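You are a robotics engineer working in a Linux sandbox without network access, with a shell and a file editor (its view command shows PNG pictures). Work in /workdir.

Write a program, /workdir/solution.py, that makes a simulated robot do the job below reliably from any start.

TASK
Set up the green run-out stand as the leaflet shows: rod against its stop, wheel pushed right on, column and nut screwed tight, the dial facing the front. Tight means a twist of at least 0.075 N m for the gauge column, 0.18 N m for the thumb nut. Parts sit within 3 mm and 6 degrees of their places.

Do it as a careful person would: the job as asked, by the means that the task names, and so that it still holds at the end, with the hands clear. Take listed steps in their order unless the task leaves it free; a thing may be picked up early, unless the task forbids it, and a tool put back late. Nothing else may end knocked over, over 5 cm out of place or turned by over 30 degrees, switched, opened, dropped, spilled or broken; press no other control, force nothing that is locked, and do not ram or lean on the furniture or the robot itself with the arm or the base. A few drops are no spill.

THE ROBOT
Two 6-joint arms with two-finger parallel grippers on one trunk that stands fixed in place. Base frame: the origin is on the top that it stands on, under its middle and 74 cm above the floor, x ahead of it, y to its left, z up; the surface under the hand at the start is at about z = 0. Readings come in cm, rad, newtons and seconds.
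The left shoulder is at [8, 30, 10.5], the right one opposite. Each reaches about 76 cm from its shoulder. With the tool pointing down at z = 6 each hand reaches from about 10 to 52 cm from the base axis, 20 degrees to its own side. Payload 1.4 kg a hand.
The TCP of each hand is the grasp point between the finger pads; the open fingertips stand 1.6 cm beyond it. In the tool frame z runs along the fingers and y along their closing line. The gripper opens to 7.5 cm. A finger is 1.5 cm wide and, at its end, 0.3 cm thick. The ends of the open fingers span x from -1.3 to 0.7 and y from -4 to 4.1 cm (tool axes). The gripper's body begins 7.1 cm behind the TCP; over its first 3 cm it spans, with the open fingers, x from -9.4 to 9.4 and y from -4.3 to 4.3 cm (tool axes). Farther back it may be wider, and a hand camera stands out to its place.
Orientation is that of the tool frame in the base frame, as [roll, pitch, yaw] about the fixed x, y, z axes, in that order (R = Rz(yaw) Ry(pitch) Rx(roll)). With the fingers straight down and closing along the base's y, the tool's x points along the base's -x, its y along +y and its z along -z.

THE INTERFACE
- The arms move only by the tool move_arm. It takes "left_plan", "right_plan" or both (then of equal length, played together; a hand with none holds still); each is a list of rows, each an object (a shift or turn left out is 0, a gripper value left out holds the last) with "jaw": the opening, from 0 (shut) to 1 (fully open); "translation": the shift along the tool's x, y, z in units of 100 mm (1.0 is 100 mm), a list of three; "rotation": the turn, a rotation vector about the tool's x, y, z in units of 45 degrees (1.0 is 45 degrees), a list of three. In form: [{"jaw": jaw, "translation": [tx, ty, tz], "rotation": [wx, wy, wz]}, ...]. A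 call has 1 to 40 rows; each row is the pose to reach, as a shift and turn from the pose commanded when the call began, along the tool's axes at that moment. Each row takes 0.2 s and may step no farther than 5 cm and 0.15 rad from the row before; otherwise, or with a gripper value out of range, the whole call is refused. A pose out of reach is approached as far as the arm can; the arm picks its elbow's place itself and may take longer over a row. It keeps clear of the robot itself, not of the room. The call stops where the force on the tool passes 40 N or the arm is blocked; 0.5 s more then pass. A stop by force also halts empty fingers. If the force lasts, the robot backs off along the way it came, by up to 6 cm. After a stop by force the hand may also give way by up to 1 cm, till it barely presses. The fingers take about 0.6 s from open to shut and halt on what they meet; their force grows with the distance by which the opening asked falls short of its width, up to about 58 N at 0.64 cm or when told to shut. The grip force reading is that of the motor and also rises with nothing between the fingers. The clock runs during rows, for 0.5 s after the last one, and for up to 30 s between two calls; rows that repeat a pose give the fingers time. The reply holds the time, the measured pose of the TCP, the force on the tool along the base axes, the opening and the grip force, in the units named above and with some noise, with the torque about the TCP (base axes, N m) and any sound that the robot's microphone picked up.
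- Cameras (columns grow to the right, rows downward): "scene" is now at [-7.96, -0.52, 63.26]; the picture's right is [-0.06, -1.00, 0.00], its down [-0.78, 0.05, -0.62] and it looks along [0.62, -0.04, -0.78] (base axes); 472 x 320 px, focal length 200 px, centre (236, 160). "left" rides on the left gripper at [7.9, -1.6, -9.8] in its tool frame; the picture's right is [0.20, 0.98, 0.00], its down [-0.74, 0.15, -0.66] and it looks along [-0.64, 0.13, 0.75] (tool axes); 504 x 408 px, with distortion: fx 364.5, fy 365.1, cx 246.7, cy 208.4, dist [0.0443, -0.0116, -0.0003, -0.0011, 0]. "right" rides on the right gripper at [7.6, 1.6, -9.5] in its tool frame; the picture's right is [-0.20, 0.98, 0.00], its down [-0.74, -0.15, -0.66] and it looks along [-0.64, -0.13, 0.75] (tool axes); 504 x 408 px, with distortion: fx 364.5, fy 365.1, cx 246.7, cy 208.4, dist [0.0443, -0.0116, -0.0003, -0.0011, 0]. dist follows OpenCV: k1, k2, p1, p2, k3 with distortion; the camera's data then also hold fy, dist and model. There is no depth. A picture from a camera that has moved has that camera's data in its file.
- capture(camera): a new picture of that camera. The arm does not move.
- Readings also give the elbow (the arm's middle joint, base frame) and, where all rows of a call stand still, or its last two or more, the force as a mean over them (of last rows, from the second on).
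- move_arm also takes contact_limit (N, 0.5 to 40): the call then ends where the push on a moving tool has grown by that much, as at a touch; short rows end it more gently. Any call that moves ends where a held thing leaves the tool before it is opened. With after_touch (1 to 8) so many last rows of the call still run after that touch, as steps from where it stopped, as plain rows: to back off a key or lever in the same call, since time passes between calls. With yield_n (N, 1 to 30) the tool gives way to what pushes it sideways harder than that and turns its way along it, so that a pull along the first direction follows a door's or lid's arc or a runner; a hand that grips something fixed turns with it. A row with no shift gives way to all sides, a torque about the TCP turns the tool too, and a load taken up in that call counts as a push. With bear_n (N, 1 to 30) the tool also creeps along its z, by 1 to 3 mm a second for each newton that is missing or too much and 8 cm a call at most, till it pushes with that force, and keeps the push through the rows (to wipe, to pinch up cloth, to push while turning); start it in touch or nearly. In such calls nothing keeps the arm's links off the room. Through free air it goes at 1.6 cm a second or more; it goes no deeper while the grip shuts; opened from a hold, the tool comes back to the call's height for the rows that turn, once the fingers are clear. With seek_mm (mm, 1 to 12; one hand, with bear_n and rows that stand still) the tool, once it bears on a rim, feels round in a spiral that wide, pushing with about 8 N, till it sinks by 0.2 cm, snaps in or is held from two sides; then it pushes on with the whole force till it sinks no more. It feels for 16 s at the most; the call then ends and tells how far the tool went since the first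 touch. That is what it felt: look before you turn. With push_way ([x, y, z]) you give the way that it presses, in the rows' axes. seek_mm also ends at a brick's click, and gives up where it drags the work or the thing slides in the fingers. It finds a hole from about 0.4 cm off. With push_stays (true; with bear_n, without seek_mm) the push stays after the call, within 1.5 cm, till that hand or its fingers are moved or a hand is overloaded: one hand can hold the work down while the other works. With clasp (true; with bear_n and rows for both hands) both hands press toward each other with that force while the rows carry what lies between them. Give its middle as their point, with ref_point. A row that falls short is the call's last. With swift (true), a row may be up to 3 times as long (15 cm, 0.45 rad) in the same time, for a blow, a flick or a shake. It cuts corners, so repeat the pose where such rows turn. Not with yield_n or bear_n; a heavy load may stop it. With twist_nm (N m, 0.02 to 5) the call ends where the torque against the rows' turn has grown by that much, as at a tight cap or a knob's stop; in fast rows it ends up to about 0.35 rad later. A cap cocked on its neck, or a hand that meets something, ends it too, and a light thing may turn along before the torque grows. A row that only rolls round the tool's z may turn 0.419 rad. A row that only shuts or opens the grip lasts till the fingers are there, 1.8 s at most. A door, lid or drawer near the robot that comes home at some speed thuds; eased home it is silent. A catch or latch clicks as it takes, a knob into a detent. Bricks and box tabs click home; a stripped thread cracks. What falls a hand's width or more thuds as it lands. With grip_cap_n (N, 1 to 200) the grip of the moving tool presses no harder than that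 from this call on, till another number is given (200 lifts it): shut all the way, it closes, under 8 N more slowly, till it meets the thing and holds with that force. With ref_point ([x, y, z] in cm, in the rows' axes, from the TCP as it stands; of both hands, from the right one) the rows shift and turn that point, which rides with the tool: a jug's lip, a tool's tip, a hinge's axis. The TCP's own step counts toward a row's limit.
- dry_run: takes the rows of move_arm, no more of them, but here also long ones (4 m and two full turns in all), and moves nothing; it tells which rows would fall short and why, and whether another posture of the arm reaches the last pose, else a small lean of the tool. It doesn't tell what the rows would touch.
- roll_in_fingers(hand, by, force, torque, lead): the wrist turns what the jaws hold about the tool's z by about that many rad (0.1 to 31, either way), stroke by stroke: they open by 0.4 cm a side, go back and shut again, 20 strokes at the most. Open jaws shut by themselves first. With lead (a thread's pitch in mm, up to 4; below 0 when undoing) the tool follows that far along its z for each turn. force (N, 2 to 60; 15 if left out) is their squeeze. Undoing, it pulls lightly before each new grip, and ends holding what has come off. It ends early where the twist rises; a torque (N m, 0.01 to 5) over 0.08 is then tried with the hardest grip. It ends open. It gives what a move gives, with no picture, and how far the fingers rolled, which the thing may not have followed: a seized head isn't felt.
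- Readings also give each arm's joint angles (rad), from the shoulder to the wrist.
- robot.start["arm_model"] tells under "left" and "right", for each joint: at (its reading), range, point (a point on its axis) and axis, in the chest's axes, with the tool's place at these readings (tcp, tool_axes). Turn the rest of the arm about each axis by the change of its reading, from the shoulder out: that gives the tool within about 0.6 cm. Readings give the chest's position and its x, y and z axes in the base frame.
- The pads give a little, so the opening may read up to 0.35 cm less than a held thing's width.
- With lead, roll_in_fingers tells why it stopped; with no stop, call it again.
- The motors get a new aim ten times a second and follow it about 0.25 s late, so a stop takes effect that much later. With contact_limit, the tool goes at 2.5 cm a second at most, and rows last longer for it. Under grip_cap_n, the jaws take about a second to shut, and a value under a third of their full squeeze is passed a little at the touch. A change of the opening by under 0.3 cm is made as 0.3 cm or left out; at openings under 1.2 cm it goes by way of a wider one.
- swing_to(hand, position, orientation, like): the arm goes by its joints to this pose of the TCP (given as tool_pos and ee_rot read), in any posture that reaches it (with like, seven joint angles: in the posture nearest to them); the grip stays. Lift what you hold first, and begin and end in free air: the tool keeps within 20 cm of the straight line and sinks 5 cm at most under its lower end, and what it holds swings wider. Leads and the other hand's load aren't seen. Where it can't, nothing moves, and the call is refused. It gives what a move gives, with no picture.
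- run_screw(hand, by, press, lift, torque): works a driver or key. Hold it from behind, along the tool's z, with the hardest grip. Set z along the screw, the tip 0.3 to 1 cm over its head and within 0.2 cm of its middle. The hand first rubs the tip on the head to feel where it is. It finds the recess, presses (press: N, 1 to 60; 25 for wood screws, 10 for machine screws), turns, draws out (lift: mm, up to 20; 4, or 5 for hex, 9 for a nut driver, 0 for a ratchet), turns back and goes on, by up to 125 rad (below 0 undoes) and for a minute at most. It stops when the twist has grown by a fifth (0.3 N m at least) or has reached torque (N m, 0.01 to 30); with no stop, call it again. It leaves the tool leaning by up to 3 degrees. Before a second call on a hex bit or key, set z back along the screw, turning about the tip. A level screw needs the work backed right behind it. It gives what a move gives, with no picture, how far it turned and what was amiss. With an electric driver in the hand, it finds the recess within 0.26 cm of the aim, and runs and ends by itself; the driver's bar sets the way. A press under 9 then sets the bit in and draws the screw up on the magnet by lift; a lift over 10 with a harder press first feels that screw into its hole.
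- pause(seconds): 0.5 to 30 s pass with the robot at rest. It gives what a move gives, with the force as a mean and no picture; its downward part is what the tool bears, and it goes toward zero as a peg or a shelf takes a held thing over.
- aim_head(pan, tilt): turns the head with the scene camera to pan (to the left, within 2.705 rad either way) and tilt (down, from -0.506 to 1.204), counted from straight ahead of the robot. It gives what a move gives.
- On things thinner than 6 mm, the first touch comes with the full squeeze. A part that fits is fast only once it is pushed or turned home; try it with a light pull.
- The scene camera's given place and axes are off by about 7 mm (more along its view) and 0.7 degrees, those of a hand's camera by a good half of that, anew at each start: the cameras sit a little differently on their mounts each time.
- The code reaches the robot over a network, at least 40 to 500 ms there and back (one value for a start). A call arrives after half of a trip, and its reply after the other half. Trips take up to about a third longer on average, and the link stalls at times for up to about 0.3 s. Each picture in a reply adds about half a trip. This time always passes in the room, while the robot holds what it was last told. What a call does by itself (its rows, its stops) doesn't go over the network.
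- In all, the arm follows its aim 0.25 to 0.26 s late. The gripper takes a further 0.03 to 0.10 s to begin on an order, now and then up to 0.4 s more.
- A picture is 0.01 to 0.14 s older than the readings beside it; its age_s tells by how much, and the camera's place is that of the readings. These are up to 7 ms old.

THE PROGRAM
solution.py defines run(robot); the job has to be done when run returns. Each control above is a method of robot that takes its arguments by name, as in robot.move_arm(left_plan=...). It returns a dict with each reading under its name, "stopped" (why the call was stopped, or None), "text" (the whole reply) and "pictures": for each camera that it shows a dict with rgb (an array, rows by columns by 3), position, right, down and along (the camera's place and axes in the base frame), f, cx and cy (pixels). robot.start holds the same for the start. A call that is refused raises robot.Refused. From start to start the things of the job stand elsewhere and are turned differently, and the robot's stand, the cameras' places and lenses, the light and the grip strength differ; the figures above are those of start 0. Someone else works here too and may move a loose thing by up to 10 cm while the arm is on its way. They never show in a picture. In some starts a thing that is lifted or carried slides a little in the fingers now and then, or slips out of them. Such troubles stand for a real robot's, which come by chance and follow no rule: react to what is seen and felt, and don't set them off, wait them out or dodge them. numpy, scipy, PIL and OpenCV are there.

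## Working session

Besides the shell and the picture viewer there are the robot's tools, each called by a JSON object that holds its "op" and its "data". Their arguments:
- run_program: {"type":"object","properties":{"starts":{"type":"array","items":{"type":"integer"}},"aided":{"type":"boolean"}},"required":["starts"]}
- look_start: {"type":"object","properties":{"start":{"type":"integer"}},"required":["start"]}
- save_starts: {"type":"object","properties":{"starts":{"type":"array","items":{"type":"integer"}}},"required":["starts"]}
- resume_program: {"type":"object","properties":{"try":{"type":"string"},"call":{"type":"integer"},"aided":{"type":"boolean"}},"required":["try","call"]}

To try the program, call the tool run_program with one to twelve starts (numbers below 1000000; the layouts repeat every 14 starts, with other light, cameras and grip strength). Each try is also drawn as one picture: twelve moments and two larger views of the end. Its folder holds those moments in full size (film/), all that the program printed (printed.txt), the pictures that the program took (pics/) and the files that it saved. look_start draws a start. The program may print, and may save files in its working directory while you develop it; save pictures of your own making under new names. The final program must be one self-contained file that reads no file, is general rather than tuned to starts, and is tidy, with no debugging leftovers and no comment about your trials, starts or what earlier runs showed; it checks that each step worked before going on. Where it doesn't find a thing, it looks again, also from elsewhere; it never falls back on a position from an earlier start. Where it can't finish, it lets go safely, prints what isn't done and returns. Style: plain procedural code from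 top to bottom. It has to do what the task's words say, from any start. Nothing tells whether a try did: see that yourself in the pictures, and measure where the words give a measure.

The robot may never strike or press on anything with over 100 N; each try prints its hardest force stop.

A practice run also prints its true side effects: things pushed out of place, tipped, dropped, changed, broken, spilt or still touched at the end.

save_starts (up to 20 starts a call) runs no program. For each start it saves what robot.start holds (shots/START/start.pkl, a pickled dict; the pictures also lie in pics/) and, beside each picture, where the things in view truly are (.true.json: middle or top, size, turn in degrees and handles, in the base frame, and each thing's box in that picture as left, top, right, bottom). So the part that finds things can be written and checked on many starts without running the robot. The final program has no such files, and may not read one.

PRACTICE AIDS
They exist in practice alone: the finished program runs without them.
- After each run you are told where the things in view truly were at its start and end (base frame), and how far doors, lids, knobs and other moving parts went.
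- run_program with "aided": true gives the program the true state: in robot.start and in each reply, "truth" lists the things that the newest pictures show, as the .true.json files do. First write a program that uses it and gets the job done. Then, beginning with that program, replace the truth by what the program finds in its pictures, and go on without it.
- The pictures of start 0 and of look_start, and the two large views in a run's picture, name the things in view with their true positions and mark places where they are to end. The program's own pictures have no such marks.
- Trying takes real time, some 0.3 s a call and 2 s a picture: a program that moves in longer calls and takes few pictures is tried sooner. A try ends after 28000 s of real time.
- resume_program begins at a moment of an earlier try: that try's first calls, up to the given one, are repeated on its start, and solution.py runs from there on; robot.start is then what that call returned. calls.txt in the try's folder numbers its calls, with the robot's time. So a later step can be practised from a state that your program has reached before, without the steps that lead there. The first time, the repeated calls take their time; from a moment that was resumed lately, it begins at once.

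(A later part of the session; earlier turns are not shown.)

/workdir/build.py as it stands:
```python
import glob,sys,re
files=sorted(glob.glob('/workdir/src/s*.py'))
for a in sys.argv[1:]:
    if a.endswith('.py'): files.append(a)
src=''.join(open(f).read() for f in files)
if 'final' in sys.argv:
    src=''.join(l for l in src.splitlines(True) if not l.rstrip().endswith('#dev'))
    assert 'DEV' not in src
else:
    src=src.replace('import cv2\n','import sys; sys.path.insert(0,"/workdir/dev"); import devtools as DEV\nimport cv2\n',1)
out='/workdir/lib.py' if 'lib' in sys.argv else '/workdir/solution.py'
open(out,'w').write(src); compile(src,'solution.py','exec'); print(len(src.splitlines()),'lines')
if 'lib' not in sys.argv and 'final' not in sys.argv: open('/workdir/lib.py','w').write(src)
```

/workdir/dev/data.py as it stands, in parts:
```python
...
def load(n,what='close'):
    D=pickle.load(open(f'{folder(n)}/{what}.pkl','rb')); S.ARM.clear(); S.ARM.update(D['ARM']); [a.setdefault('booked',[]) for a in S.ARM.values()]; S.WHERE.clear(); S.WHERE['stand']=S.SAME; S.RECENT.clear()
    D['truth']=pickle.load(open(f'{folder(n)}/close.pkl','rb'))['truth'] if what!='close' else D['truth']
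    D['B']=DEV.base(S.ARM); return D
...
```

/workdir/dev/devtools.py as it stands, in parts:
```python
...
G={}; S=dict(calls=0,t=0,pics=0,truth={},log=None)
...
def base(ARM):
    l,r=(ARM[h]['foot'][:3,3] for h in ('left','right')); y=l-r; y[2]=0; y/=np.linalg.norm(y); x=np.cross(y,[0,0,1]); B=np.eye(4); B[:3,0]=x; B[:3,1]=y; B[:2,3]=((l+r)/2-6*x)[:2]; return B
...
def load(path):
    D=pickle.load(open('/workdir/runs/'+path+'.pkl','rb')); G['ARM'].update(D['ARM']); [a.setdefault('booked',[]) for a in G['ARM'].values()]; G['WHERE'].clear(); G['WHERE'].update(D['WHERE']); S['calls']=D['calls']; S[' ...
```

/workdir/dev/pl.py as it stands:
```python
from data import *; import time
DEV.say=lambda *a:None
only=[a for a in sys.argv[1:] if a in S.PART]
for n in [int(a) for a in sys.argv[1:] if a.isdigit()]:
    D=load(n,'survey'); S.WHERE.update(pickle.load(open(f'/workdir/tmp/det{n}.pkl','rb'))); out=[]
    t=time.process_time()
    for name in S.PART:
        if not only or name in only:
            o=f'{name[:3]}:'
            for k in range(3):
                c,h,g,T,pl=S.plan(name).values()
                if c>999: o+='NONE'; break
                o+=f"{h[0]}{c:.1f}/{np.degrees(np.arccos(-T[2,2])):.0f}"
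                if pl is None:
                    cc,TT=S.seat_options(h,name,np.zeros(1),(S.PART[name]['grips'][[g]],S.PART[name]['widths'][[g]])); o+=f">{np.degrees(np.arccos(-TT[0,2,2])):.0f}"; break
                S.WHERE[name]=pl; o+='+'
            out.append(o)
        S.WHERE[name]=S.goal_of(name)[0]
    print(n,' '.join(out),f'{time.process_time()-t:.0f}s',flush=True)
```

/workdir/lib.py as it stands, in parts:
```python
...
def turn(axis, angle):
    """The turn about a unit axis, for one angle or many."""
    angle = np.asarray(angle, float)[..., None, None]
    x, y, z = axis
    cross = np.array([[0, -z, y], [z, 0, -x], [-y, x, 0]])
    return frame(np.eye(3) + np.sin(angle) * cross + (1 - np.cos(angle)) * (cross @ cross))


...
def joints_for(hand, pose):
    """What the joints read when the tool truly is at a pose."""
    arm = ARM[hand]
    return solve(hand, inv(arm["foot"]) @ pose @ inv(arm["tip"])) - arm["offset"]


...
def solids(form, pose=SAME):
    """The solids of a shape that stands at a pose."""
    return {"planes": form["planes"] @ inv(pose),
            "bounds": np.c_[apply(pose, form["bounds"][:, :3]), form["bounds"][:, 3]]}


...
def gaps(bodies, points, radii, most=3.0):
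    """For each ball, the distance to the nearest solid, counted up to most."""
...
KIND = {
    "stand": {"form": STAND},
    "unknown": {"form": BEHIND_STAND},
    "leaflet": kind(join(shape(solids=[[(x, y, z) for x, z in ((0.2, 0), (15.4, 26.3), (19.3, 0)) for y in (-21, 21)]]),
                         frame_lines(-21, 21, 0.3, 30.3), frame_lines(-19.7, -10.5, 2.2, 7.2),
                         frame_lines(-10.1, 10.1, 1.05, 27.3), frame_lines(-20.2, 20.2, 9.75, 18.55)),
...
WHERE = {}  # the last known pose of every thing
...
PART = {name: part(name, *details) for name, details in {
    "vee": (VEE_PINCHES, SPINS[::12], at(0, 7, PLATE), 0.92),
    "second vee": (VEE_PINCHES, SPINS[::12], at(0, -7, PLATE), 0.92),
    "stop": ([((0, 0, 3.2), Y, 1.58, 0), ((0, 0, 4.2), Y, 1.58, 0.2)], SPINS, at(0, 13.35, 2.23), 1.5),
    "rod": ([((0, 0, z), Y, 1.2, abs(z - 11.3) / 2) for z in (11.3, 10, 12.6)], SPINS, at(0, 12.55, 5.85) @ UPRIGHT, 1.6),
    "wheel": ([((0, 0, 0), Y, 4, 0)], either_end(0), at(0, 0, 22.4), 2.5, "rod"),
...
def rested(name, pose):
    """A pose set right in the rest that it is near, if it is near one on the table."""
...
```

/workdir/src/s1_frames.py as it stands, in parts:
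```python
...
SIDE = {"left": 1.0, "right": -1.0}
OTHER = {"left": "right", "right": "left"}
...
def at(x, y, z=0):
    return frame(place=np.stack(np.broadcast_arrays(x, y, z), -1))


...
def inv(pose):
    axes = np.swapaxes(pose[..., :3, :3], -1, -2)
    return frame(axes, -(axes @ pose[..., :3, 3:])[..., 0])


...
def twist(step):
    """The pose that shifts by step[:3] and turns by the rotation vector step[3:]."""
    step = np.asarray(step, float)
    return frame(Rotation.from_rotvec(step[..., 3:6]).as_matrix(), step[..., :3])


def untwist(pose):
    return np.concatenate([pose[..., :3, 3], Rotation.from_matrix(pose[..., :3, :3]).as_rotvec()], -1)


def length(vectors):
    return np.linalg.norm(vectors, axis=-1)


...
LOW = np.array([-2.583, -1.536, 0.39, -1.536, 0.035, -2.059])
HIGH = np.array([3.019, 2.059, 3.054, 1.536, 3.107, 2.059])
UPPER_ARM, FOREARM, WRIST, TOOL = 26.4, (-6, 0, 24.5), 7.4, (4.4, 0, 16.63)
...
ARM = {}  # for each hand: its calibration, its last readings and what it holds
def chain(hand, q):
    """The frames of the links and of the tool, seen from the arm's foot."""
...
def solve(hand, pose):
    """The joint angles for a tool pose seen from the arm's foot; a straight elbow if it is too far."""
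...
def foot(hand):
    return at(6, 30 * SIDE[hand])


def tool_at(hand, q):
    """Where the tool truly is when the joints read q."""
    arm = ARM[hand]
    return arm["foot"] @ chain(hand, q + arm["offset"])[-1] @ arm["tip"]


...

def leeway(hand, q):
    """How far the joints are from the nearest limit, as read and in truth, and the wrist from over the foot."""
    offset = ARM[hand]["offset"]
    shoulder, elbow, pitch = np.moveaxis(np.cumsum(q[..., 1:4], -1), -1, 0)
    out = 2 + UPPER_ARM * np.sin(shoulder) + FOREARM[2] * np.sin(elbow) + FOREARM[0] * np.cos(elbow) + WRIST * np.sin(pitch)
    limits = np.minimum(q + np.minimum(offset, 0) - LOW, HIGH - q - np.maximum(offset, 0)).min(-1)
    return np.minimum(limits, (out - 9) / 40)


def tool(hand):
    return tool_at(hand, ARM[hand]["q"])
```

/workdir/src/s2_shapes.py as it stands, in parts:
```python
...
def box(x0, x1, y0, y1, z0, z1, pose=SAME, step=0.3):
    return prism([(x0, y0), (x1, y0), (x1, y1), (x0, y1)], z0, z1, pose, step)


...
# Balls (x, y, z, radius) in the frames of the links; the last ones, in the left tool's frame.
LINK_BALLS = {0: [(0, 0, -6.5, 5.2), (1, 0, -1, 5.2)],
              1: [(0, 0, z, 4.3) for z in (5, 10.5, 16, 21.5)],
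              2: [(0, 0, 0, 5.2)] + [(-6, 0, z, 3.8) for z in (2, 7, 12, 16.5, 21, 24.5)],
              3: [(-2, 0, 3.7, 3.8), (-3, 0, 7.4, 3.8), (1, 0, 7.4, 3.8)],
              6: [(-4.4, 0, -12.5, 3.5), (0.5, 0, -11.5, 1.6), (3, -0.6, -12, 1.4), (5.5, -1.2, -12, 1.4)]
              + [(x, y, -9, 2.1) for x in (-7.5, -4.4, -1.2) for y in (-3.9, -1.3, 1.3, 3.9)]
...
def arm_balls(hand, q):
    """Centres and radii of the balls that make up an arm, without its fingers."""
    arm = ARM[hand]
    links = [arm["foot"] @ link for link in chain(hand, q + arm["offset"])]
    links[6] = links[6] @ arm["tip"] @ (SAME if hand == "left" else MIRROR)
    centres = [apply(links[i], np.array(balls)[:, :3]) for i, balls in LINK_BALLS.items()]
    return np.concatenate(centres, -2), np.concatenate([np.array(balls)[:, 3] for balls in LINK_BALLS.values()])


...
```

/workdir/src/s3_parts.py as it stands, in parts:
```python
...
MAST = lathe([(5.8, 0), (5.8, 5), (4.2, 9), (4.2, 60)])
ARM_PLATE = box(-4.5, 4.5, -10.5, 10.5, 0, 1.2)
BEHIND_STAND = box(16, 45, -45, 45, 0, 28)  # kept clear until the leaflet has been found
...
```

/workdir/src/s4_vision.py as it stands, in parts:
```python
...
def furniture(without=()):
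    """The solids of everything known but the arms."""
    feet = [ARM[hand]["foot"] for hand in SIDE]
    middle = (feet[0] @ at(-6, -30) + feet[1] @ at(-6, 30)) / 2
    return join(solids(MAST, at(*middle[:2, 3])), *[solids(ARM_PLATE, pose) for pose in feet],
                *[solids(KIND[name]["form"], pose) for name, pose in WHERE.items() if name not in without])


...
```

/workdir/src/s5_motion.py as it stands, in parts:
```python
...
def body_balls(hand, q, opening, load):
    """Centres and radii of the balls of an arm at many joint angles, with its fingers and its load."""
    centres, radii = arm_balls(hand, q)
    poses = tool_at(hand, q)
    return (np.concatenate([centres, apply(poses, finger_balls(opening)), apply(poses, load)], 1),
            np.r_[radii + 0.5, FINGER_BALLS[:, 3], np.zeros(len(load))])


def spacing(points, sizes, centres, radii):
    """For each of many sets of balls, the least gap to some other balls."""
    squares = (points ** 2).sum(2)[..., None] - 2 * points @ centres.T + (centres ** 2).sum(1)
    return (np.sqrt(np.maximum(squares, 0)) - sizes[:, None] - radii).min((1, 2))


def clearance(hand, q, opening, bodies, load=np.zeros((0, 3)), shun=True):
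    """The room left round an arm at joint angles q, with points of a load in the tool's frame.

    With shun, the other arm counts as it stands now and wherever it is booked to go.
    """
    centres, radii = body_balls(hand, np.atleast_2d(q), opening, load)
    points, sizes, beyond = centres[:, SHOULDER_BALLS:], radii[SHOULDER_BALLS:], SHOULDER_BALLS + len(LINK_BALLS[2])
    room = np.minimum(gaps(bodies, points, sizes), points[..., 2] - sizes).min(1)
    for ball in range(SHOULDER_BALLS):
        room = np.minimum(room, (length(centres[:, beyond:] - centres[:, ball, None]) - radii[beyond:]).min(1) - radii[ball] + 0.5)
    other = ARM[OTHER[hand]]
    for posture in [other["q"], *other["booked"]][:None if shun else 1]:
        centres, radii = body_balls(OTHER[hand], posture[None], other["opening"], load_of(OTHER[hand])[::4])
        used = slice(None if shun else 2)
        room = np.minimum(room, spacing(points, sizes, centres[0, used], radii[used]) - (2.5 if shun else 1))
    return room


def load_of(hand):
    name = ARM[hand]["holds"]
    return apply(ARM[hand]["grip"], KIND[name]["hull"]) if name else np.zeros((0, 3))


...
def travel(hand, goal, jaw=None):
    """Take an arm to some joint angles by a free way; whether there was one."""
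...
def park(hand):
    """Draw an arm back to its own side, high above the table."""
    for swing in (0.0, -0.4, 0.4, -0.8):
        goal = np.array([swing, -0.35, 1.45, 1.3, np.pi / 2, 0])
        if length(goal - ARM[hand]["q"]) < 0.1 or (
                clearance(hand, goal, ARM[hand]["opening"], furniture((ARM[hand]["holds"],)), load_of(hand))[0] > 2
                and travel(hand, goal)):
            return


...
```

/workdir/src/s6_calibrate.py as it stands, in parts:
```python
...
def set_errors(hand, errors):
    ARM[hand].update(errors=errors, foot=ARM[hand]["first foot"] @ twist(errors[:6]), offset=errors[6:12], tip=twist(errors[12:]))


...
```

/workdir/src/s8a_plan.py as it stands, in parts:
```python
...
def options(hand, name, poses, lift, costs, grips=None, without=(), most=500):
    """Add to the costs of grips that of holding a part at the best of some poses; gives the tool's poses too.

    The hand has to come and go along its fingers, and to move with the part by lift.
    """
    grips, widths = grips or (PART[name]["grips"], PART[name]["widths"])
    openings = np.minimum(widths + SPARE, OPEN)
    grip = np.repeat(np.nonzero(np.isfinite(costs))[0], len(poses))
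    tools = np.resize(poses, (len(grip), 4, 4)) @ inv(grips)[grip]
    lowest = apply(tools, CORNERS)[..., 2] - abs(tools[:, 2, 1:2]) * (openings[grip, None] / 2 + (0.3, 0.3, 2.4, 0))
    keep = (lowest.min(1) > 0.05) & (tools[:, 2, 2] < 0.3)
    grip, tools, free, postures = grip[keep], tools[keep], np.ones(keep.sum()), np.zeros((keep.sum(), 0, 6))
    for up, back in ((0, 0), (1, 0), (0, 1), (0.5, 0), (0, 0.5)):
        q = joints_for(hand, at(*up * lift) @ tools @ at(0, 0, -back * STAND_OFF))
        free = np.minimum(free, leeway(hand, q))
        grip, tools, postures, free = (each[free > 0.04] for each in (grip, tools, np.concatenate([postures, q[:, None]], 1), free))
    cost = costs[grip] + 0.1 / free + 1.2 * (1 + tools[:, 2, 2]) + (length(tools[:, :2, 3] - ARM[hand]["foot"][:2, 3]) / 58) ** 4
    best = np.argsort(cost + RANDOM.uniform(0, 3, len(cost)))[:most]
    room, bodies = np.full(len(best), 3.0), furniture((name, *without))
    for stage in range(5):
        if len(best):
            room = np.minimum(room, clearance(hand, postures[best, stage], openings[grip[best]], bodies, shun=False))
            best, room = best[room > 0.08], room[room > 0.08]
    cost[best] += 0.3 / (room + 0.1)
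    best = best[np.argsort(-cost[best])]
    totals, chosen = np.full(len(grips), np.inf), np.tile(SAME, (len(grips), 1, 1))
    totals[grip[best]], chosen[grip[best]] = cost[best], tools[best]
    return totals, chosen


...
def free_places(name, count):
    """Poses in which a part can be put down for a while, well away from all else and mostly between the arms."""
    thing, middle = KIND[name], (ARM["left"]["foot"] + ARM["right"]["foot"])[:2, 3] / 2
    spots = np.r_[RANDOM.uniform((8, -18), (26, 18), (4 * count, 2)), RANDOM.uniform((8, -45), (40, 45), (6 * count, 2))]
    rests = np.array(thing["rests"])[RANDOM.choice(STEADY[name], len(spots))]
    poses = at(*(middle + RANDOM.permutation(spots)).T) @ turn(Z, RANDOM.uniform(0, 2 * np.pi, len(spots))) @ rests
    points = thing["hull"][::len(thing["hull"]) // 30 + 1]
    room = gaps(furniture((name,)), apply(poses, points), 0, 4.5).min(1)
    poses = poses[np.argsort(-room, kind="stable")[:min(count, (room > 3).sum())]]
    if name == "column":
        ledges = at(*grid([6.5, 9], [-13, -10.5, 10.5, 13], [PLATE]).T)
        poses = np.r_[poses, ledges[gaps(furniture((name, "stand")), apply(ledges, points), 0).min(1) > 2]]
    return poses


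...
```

View /workdir/tmp/a.png

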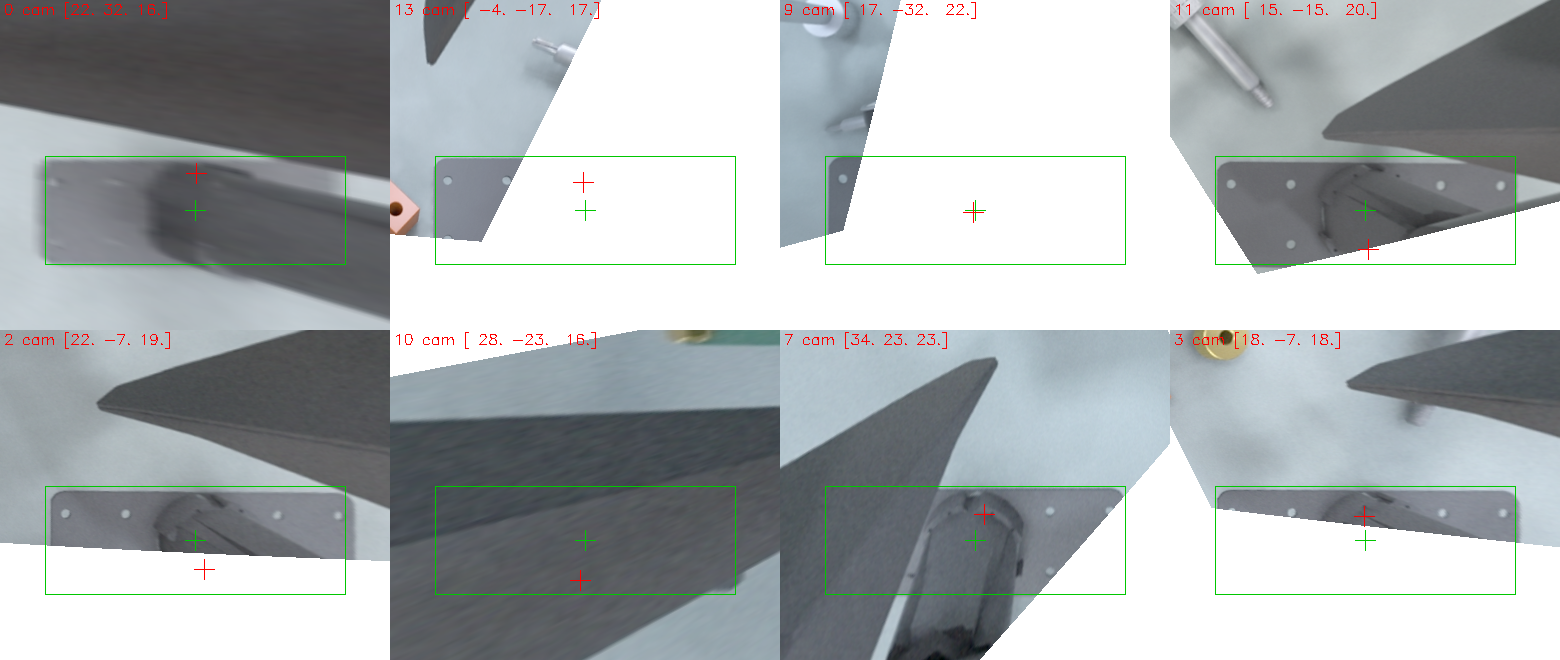

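```bash
cd /workdir; export OMP_NUM_THREADS=1 OPENBLAS_NUM_THREADS=1; python - <<'E'
p='/workdir/src/s1_frames.py'; s=open(p).read()
a=s.index("def leeway"); b=s.index("def tool(hand)")
s=s[:a]+'''def true_joints(hand, q):
    """How the arm stands on its true base when the joints read q."""
    arm = ARM[hand]
    return solve(hand, inv(arm["base"]) @ arm["foot"] @ chain(hand, q + arm["offset"])[-1])


def leeway(hand, q):
    """How far the joints are from the nearest limit, as read and in truth, and the wrist from over the foot."""
    both = np.array([q, true_joints(hand, q)])
    shoulder, elbow, pitch = np.moveaxis(np.cumsum(both[..., 1:4], -1), -1, 0)
    out = 2 + UPPER_ARM * np.sin(shoulder) + FOREARM[2] * np.sin(elbow) + FOREARM[0] * np.cos(elbow) + WRIST * np.sin(pitch)
    return np.minimum(np.minimum(both - LOW, HIGH - both).min(-1), (out - 8) / 40).min(0)


'''+s[b:]
open(p,'w').write(s)
p='/workdir/src/s2_shapes.py'; s=open(p).read()
s=s.replace('''links = [arm["foot"] @ link for link in chain(hand, q + arm["offset"])]''','''links = [arm["base"] @ link for link in chain(hand, true_joints(hand, q))]''')
s=s.replace("{0: [(0, 0, -6.5, 5.2), (1, 0, -1, 5.2)]","{0: [(0, 0, -8, 3.8), (1, 0, -1, 5)]")
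open(p,'w').write(s)
p='/workdir/src/s3_parts.py'; s=open(p).read()
s=s.replace("box(-4.5, 4.5, -10.5, 10.5, 0, 1.2)","box(-4, 4, -10.5, 10.5, 0, 0.3)")
open(p,'w').write(s)
p='/workdir/src/s4_vision.py'; s=open(p).read()
s=s.replace('''feet = [ARM[hand]["foot"] for hand in SIDE]''','''feet = [ARM[hand]["base"] for hand in SIDE]''')
open(p,'w').write(s)
p='/workdir/src/s5_motion.py'; s=open(p).read()
s=s.replace("(2.5 if shun else 1))","(2.5 if shun else 0))")
s=s.replace('''        centres, radii = body_balls(OTHER[hand], posture[None], other["opening"], load_of(OTHER[hand])[::4])
        used = slice(None if shun else 2)
        room = np.minimum(room, spacing(points, sizes, centres[0, used], radii[used]) - (2.5 if shun else 0))
''','''        centres, radii = body_balls(OTHER[hand], posture[None], other["opening"], load_of(OTHER[hand])[::4])
        margins = np.where(np.arange(len(radii)) < len(LINK_BALLS[0]), 0, 2.5 if shun else -99)
        room = np.minimum(room, spacing(points, sizes, centres[0], radii + margins))
''')
s=s.replace("for swing in (0.0, -0.4, 0.4, -0.8):","for swing in (0.0, -0.4, -0.8, -1.3, 0.4):")
s=s.replace('''        if length(goal - ARM[hand]["q"]) < 0.1 or (
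                clearance(hand, goal, ARM[hand]["opening"], furniture((ARM[hand]["holds"],)), load_of(hand))[0] > 2
                and travel(hand, goal)):
            return''','''        room = clearance(hand, goal, ARM[hand]["opening"], furniture((ARM[hand]["holds"],)), load_of(hand))[0]
        if room > 2 and (length(goal - ARM[hand]["q"]) < 0.1 or travel(hand, goal)):
            return''')
open(p,'w').write(s)
p='/workdir/src/s6_calibrate.py'; s=open(p).read()
s=s.replace('''    ARM[hand].update(errors=errors, foot=ARM[hand]["first foot"] @ twist(errors[:6]), offset=errors[6:12], tip=twist(errors[12:]))
''','''    """Take on an arm's errors. Its readings are about right for a tool that points down, which gives its true base."""
    arm, down = ARM[hand], np.array([0, 0.45, 1.35, 1.35, np.pi / 2, 0])
    arm.update(errors=errors, foot=arm["first foot"] @ twist(errors[:6]), offset=errors[6:12], tip=twist(errors[12:]))
    shift = (tool_at(hand, down) - arm["first foot"] @ chain(hand, down)[-1])[:2, 3]
    arm["base"] = at(*shift) @ arm["first foot"]
''')
open(p,'w').write(s)
p='/workdir/src/s8a_plan.py'; s=open(p).read()
s=s.replace('''(ARM["left"]["foot"] + ARM["right"]["foot"])''','''(ARM["left"]["base"] + ARM["right"]["base"])''').replace('''ARM[hand]["foot"][:2, 3]''','''ARM[hand]["base"][:2, 3]''')
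open(p,'w').write(s)
p='/workdir/dev/devtools.py'; s=open(p).read()
s=s.replace("for a in G['ARM'].values()];","for a in G['ARM'].values()]; [G['set_errors'](h,a['errors']) for h,a in G['ARM'].items()];")
open(p,'w').write(s)
p='/workdir/dev/data.py'; s=open(p).read()
s=s.replace("for a in S.ARM.values()];","for a in S.ARM.values()]; [S.set_errors(h,a['errors']) for h,a in S.ARM.items()];")
open(p,'w').write(s)
E
python build.py lib; cd dev; python - <<'E'
from data import *
Bs=pickle.load(open('/workdir/tmp/B.pkl','rb'))
for n in range(14):
    D=load(n,'survey'); print(n,*[S.untwist(S.inv(Bs[n])@S.ARM[h]['base'])[[0,1,5]].round(2) for h in S.SIDE])
E
```

```text
1380 lines
0 [ 5.91 31.86 -0.05] [  5.96 -28.22  -0.05]
1 [ 6.01 31.89 -0.05] [  5.97 -28.32  -0.05]
2 [ 5.97 31.91 -0.05] [  6.07 -28.33  -0.05]
3 [ 6.02 31.85 -0.05] [  5.92 -28.1   -0.05]
4 [ 5.82 32.13 -0.05] [  6.06 -28.17  -0.05]
5 [ 6.08 28.22  0.05] [  5.95 -31.79   0.05]
6 [ 5.96 28.21  0.05] [  6.09 -32.03   0.05]
7 [ 6.03 28.4   0.05] [  5.92 -31.75   0.05]
8 [ 5.95 28.22  0.05] [  5.98 -31.79   0.05]
9 [ 6.33 35.47 -0.16] [  6.39 -24.81  -0.16]
10 [ 6.46 35.37 -0.16] [  6.32 -24.58  -0.16]
11 [ 6.01 28.27  0.05] [  5.94 -31.88   0.05]
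12 [ 6.04 28.25  0.05] [  6.04 -32.06   0.05]
13 [ 6.25 33.55 -0.1 ] [  6.15 -26.6   -0.1 ]
```

```bash
cd /workdir; export OMP_NUM_THREADS=1 OPENBLAS_NUM_THREADS=1; python - <<'E'
p='/workdir/src/s6_calibrate.py'; s=open(p).read()
s=s.replace('''    shift = (tool_at(hand, down) - arm["first foot"] @ chain(hand, down)[-1])[:2, 3]
    arm["base"] = at(*shift) @ arm["first foot"]
''','''    level = arm["first foot"] @ turn(Z, errors[5] - SIDE[hand] * errors[6])
    arm["base"] = at(*(tool_at(hand, down) - level @ chain(hand, down)[-1])[:2, 3]) @ level
''')
open(p,'w').write(s)
E
python build.py lib; cd dev; python - <<'E'
from data import *
Bs=pickle.load(open('/workdir/tmp/B.pkl','rb'))
for n in range(14):
    D=load(n,'survey'); print(n,*[S.untwist(S.inv(Bs[n])@S.ARM[h]['base'])[[0,1,5]].round(2) for h in S.SIDE],end='; ')
E
(python pl.py 0 1 2 3 4 5 6  > ../tmp/o1 2>&1 & python pl.py 7 8 9 10 11 12 13  > ../tmp/o2 2>&1; wait); echo; cat ../tmp/o1 ../tmp/o2
```

```text
1380 lines
0 [ 5.87 30.18 -0.  ] [  5.92 -29.61  -0.01]; 1 [ 5.96 30.08  0.  ] [  5.93 -30.19   0.  ]; 2 [ 5.93 30.35 -0.  ] [  6.03 -29.92  -0.  ]; 3 [ 5.97 30.24 -0.01] [  5.88 -29.57  -0.01]; 4 [ 5.78 30.79 -0.01] [  6.01 -30.18   0.01]; 5 [ 6.03 30.08 -0.  ] [  5.9  -29.49  -0.01]; 6 [ 5.91 30.07 -0.  ] [  6.05 -30.87   0.02]; 7 [ 5.99 30.53 -0.01] [  5.87 -30.07   0.  ]; 8 [ 5.9  29.86  0.  ] [  5.93 -30.09   0.  ]; 9 [ 5.92 30.48 -0.01] [  5.97 -30.58   0.01]; 10 [ 6.03 30.16 -0.  ] [  5.9  -29.72  -0.01]; 11 [ 5.97 29.67  0.01] [  5.9 -30.1  -0. ]; 12 [ 5.99 30.13 -0.  ] [  5.99 -30.44   0.01]; 13 [ 6.07 30.06 -0.  ] [  5.96 -30.39   0.01]; 
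0 vee:l1.9/0>0 sec:l2.2/20>20 sto:r1.8/20>20 rod:l1.7/18>18 whe:l3.2/10>31 col:r17.1/4+r6.2/36+r1.3/10>10 sle:r2.3/20>20 arm:r3.6/20>20 nut:r3.3/20>20 dia:r5.4/43>55 13s
1 vee:l1.4/10>10 sec:r2.3/30>30 sto:r2.5/30>30 rod:l1.7/1>15 whe:l2.3/0>30 col:r8.3/26+l2.2/20>20 sle:l2.5/40>40 arm:r4.4/30>30 nut:l4.1/20>20 dia:r4.3/41>50 9s
2 vee:l1.4/0>0 sec:l2.6/20>20 sto:r2.8/40>40 rod:l1.5/0>15 whe:l2.2/1>15 col:r12.8/4+r6.0/36+l1.6/20>20 sle:r2.6/40>40 arm:l9.9/20+l3.6/20>20 nut:l3.4/20>20 dia:r5.3/10>80 13s
3 vee:l1.6/0>0 sec:r2.4/30>30 sto:r1.8/20>20 rod:l1.4/10>18 whe:l2.8/10>31 col:r11.9/4+r5.5/36+r1.4/10>10 sle:r2.0/20>20 arm:r7.6/0+r3.6/20>20 nut:r3.4/20>20 dia:NONE 17s
4 vee:r1.4/10>10 sec:r1.7/10>10 sto:r1.6/20>20 rod:r2.8/34>30 whe:r3.6/20>20 col:r0.8/10>10 sle:r2.2/20>20 arm:r7.9/0+r3.9/10>10 nut:r2.5/10>10 dia:r6.4/10>81 9s
5 vee:l1.7/0>0 sec:l2.5/0>0 sto:r3.1/40>40 rod:l2.8/31>18 whe:l2.1/0>15 col:r7.0/26+l1.7/20>20 sle:l1.9/20>20 arm:r7.7/10+l3.4/20>20 nut:l2.9/10>10 dia:r5.2/6>80 12s
6 vee:l1.6/10>10 sec:l2.1/20>20 sto:r1.8/20>20 rod:l1.6/10>18 whe:l3.2/19>25 col:r1.5/10>10 sle:r2.1/20>20 arm:l8.7/10+r3.9/20>20 nut:r3.5/20>20 dia:r5.6/20>72 10s
7 vee:l1.6/10>10 sec:l2.1/20>20 sto:r2.1/30>30 rod:l1.3/10>18 whe:l2.4/0>30 col:r13.7/15+r6.2/36+r1.9/20>20 sle:r2.3/20>20 arm:r9.8/0+r4.8/20>20 nut:l3.5/20>20 dia:r6.5/12+r3.0/20>70 17s
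8 vee:l1.9/20>20 sec:l6.2/30+l1.8/20>20 sto:r2.1/29>30 rod:l1.5/18>18 whe:l2.7/1>30 col:r1.9/20>20 sle:r2.4/30>30 arm:r4.0/30>30 nut:l3.7/20>20 dia:r9.6/34+r4.9/20>70 10s
9 vee:l1.6/10>10 sec:r2.7/20>20 sto:r1.8/20>20 rod:l1.9/15>15 whe:l3.3/20>36 col:r1.5/10>10 sle:r2.2/20>20 arm:l4.1/30>30 nut:r3.4/20>20 dia:NONE 8s
10 vee:l1.5/10>10 sec:l1.9/20>20 sto:r1.9/21>20 rod:l1.6/18>18 whe:l2.5/0>30 col:l13.7/15+l5.9/36+l1.7/20>20 sle:r2.6/20>20 arm:r3.8/20>20 nut:r3.4/20>20 dia:r4.5/28>60 14s
11 vee:l1.7/0>0 sec:l1.6/10>10 sto:r2.6/40>40 rod:l1.6/0>15 whe:l2.2/2>30 col:r12.6/4+r6.1/36+l1.0/10>10 sle:r2.5/40>40 arm:r9.6/10+l3.5/20>20 nut:l3.2/10>10 dia:r5.0/9>90 15s
12 vee:l1.4/10>10 sec:l1.4/10>10 sto:l2.1/20>20 rod:l1.8/18>10 whe:l2.2/0>15 col:r5.9/36+l1.0/10>10 sle:l1.8/20>20 arm:l7.9/0+l3.3/10>10 nut:l2.4/10>10 dia:l7.0/10>80 14s
13 vee:l1.7/20>20 sec:l3.4/30>30 sto:r1.8/20>20 rod:l1.5/10>18 whe:l2.7/10>31 col:r1.3/10>10 sle:r2.0/20>20 arm:r4.0/20>20 nut:r3.2/20>20 dia:NONE 10s
```

```bash
cd /workdir/dev; export OMP_NUM_THREADS=1 OPENBLAS_NUM_THREADS=1; cat > ../tmp/t.py <<'E'
import sys; sys.path.insert(0,'/workdir/dev')
from data import *
P=S.PART['dial']; Bs=pickle.load(open('/workdir/tmp/B.pkl','rb'))
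for n in (9,13):
    D=load(n,'survey'); S.WHERE.update(pickle.load(open(f'/workdir/tmp/det{n}.pkl','rb')))
    M=S.rested('dial',S.WHERE['dial']); print(n,(S.inv(Bs[n])@M)[:3].round(2).T.tolist())
    T=M@S.inv(P['grips']); op=np.minimum(P['widths']+S.SPARE,7.5)
    for h in S.SIDE:
        q=S.joints_for(h,T); lw=S.leeway(h,q); c,r=S.body_balls(h,q,op,np.zeros((0,3)))
        tab=(c[:,6:,2]-r[6:]).min(1); ok=np.nonzero((tab>0)&(lw>-0.05))[0]
        cl=S.clearance(h,q[ok],op[ok],S.furniture(('dial',)),shun=False); cl0=S.clearance(h,q[ok],op[ok],S.solids(S.MAST,S.at(200,0)),shun=False)
        print(' ',h,len(ok))
        for j in np.argsort(-np.minimum(cl0,10*lw[ok]))[:6]:
            i=ok[j]; print('    w',P['widths'][i],'z',(S.inv(Bs[n])@T[i])[:3,2].round(2),'q',q[i].round(2),'lw %.2f %.2f tab %.2f cl %.2f self %.2f'%(lw[i],S.leeway(h,S.joints_for(h,T[i]@S.at(0,0,-4.5))),tab[i],cl[j],cl0[j]),[k for k in S.WHERE if k!='dial' and S.gaps(S.solids(S.KIND[k]['form'],S.WHERE[k]),c[i,6:],r[6:]).min()<0.1])
E
python ../tmp/t.py
```

```text
9 [[-0.96, -0.29, -0.01], [0.12, -0.35, -0.93], [0.27, -0.89, 0.37], [13.19, -26.61, 2.61]]
  left 36
    w 2.0 z [ 0.24 -0.75 -0.62] q [1.5  0.56 1.62 0.03 1.7  0.14] lw 0.94 0.85 tab 1.35 cl -0.82 self -0.82 []
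    w 2.0 z [ 0.24 -0.75 -0.62] q [1.5  0.56 1.62 0.02 1.7  0.14] lw 0.94 0.85 tab 1.21 cl -0.92 self -0.92 []
    w 2.0 z [ 0.24 -0.75 -0.62] q [1.5  0.57 1.61 0.02 1.7  0.14] lw 0.94 0.86 tab 1.05 cl -1.04 self -1.04 []
    w 2.0 z [ 0.24 -0.75 -0.62] q [1.5  0.58 1.61 0.01 1.7  0.14] lw 0.95 0.86 tab 0.72 cl -1.27 self -1.27 []
    w 2.0 z [ 0.2  -0.63 -0.75] q [1.49 0.66 1.34 0.37 1.66 0.16] lw 0.90 0.93 tab 3.16 cl -1.40 self -1.40 []
    w 2.0 z [ 0.2  -0.63 -0.75] q [1.49 0.67 1.34 0.37 1.66 0.16] lw 0.90 0.93 tab 3.01 cl -1.48 self -1.48 []
  right 237
    w 2.0 z [-0.21  0.72 -0.66] q [-0.83  0.22  2.49  1.25  1.2   0.35] lw 0.23 0.10 tab 0.23 cl 0.06 self 0.06 []
    w 2.0 z [-0.21  0.72 -0.66] q [-0.83  0.22  2.5   1.24  1.19  0.35] lw 0.23 0.11 tab 0.16 cl -0.06 self -0.06 []
    w 2.0 z [-0.21  0.72 -0.66] q [-0.82  0.21  2.51  1.24  1.19  0.36] lw 0.23 0.11 tab 0.07 cl -0.21 self -0.21 []
    w 2.0 z [ 0.12 -0.35 -0.93] q [ 1.26 -0.33  2.53  1.27  1.74 -0.52] lw 0.16 0.08 tab 3.26 cl -0.55 self -0.55 []
    w 2.0 z [ 0.12 -0.35 -0.93] q [ 1.26 -0.33  2.53  1.27  1.74 -0.52] lw 0.16 0.09 tab 3.14 cl -0.59 self -0.59 []
    w 2.0 z [ 0.07 -0.19 -0.98] q [ 1.14 -0.52  2.55  1.27  1.66 -0.67] lw 0.11 0.08 tab 3.32 cl -0.63 self -0.63 []
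13 [[0.0, 0.0, 1.0], [-0.92, 0.38, 0.0], [-0.38, -0.92, 0.0], [13.38, -32.98, 1.02]]
  left 9
    w 0.78 z [-0.25 -0.59 -0.77] q [ 1.33  0.97  0.89  0.7   1.16 -0.49] lw 0.50 0.61 tab 0.47 cl -1.05 self -1.05 []
    w 0.78 z [-0.25 -0.59 -0.77] q [ 1.33  0.97  0.89  0.7   1.16 -0.49] lw 0.50 0.62 tab 0.32 cl -1.13 self -1.13 []
    w 0.78 z [-0.25 -0.59 -0.77] q [ 1.33  0.98  0.89  0.69  1.16 -0.49] lw 0.50 0.62 tab 0.14 cl -1.24 self -1.24 []
    w 5.25 z [ 0.04 -0.64 -0.77] q [ 1.43  1.07  0.7   0.68  1.5  -0.04] lw 0.31 0.55 tab 0.47 cl -4.84 self -4.84 []
    w 5.25 z [ 0.04 -0.64 -0.77] q [ 1.43  1.08  0.7   0.68  1.5  -0.04] lw 0.31 0.54 tab 0.32 cl -4.94 self -4.94 []
    w 5.25 z [ 0.04 -0.64 -0.77] q [ 1.43  1.08  0.69  0.68  1.5  -0.04] lw 0.30 0.54 tab 0.14 cl -5.07 self -5.07 []
  right 164
    w 5.25 z [-0.03  0.5  -0.87] q [-1.2  -0.04  2.52  1.09  1.38  0.29] lw 0.23 0.22 tab 0.52 cl 0.22 self 0.52 []
    w 5.25 z [-0.03  0.5  -0.87] q [-1.2  -0.04  2.53  1.09  1.38  0.29] lw 0.23 0.22 tab 0.42 cl 0.12 self 0.42 []
    w 5.25 z [-0.03  0.5  -0.87] q [-1.2  -0.04  2.54  1.08  1.38  0.29] lw 0.23 0.23 tab 0.27 cl -0.03 self 0.27 []
    w 5.25 z [-0.02  0.34 -0.94] q [-1.15 -0.26  2.58  1.08  1.41  0.36] lw 0.18 0.21 tab 0.58 cl -0.42 self -0.42 []
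    w 5.25 z [-0.08  0.15 -0.98] q [-0.82 -0.42  2.62  1.06  1.49  0.26] lw 0.14 0.16 tab 0.32 cl -0.44 self -0.44 []
    w 5.25 z [-0.08  0.15 -0.98] q [-0.82 -0.42  2.61  1.06  1.49  0.26] lw 0.15 0.17 tab 0.51 cl -0.46 self -0.46 []
```

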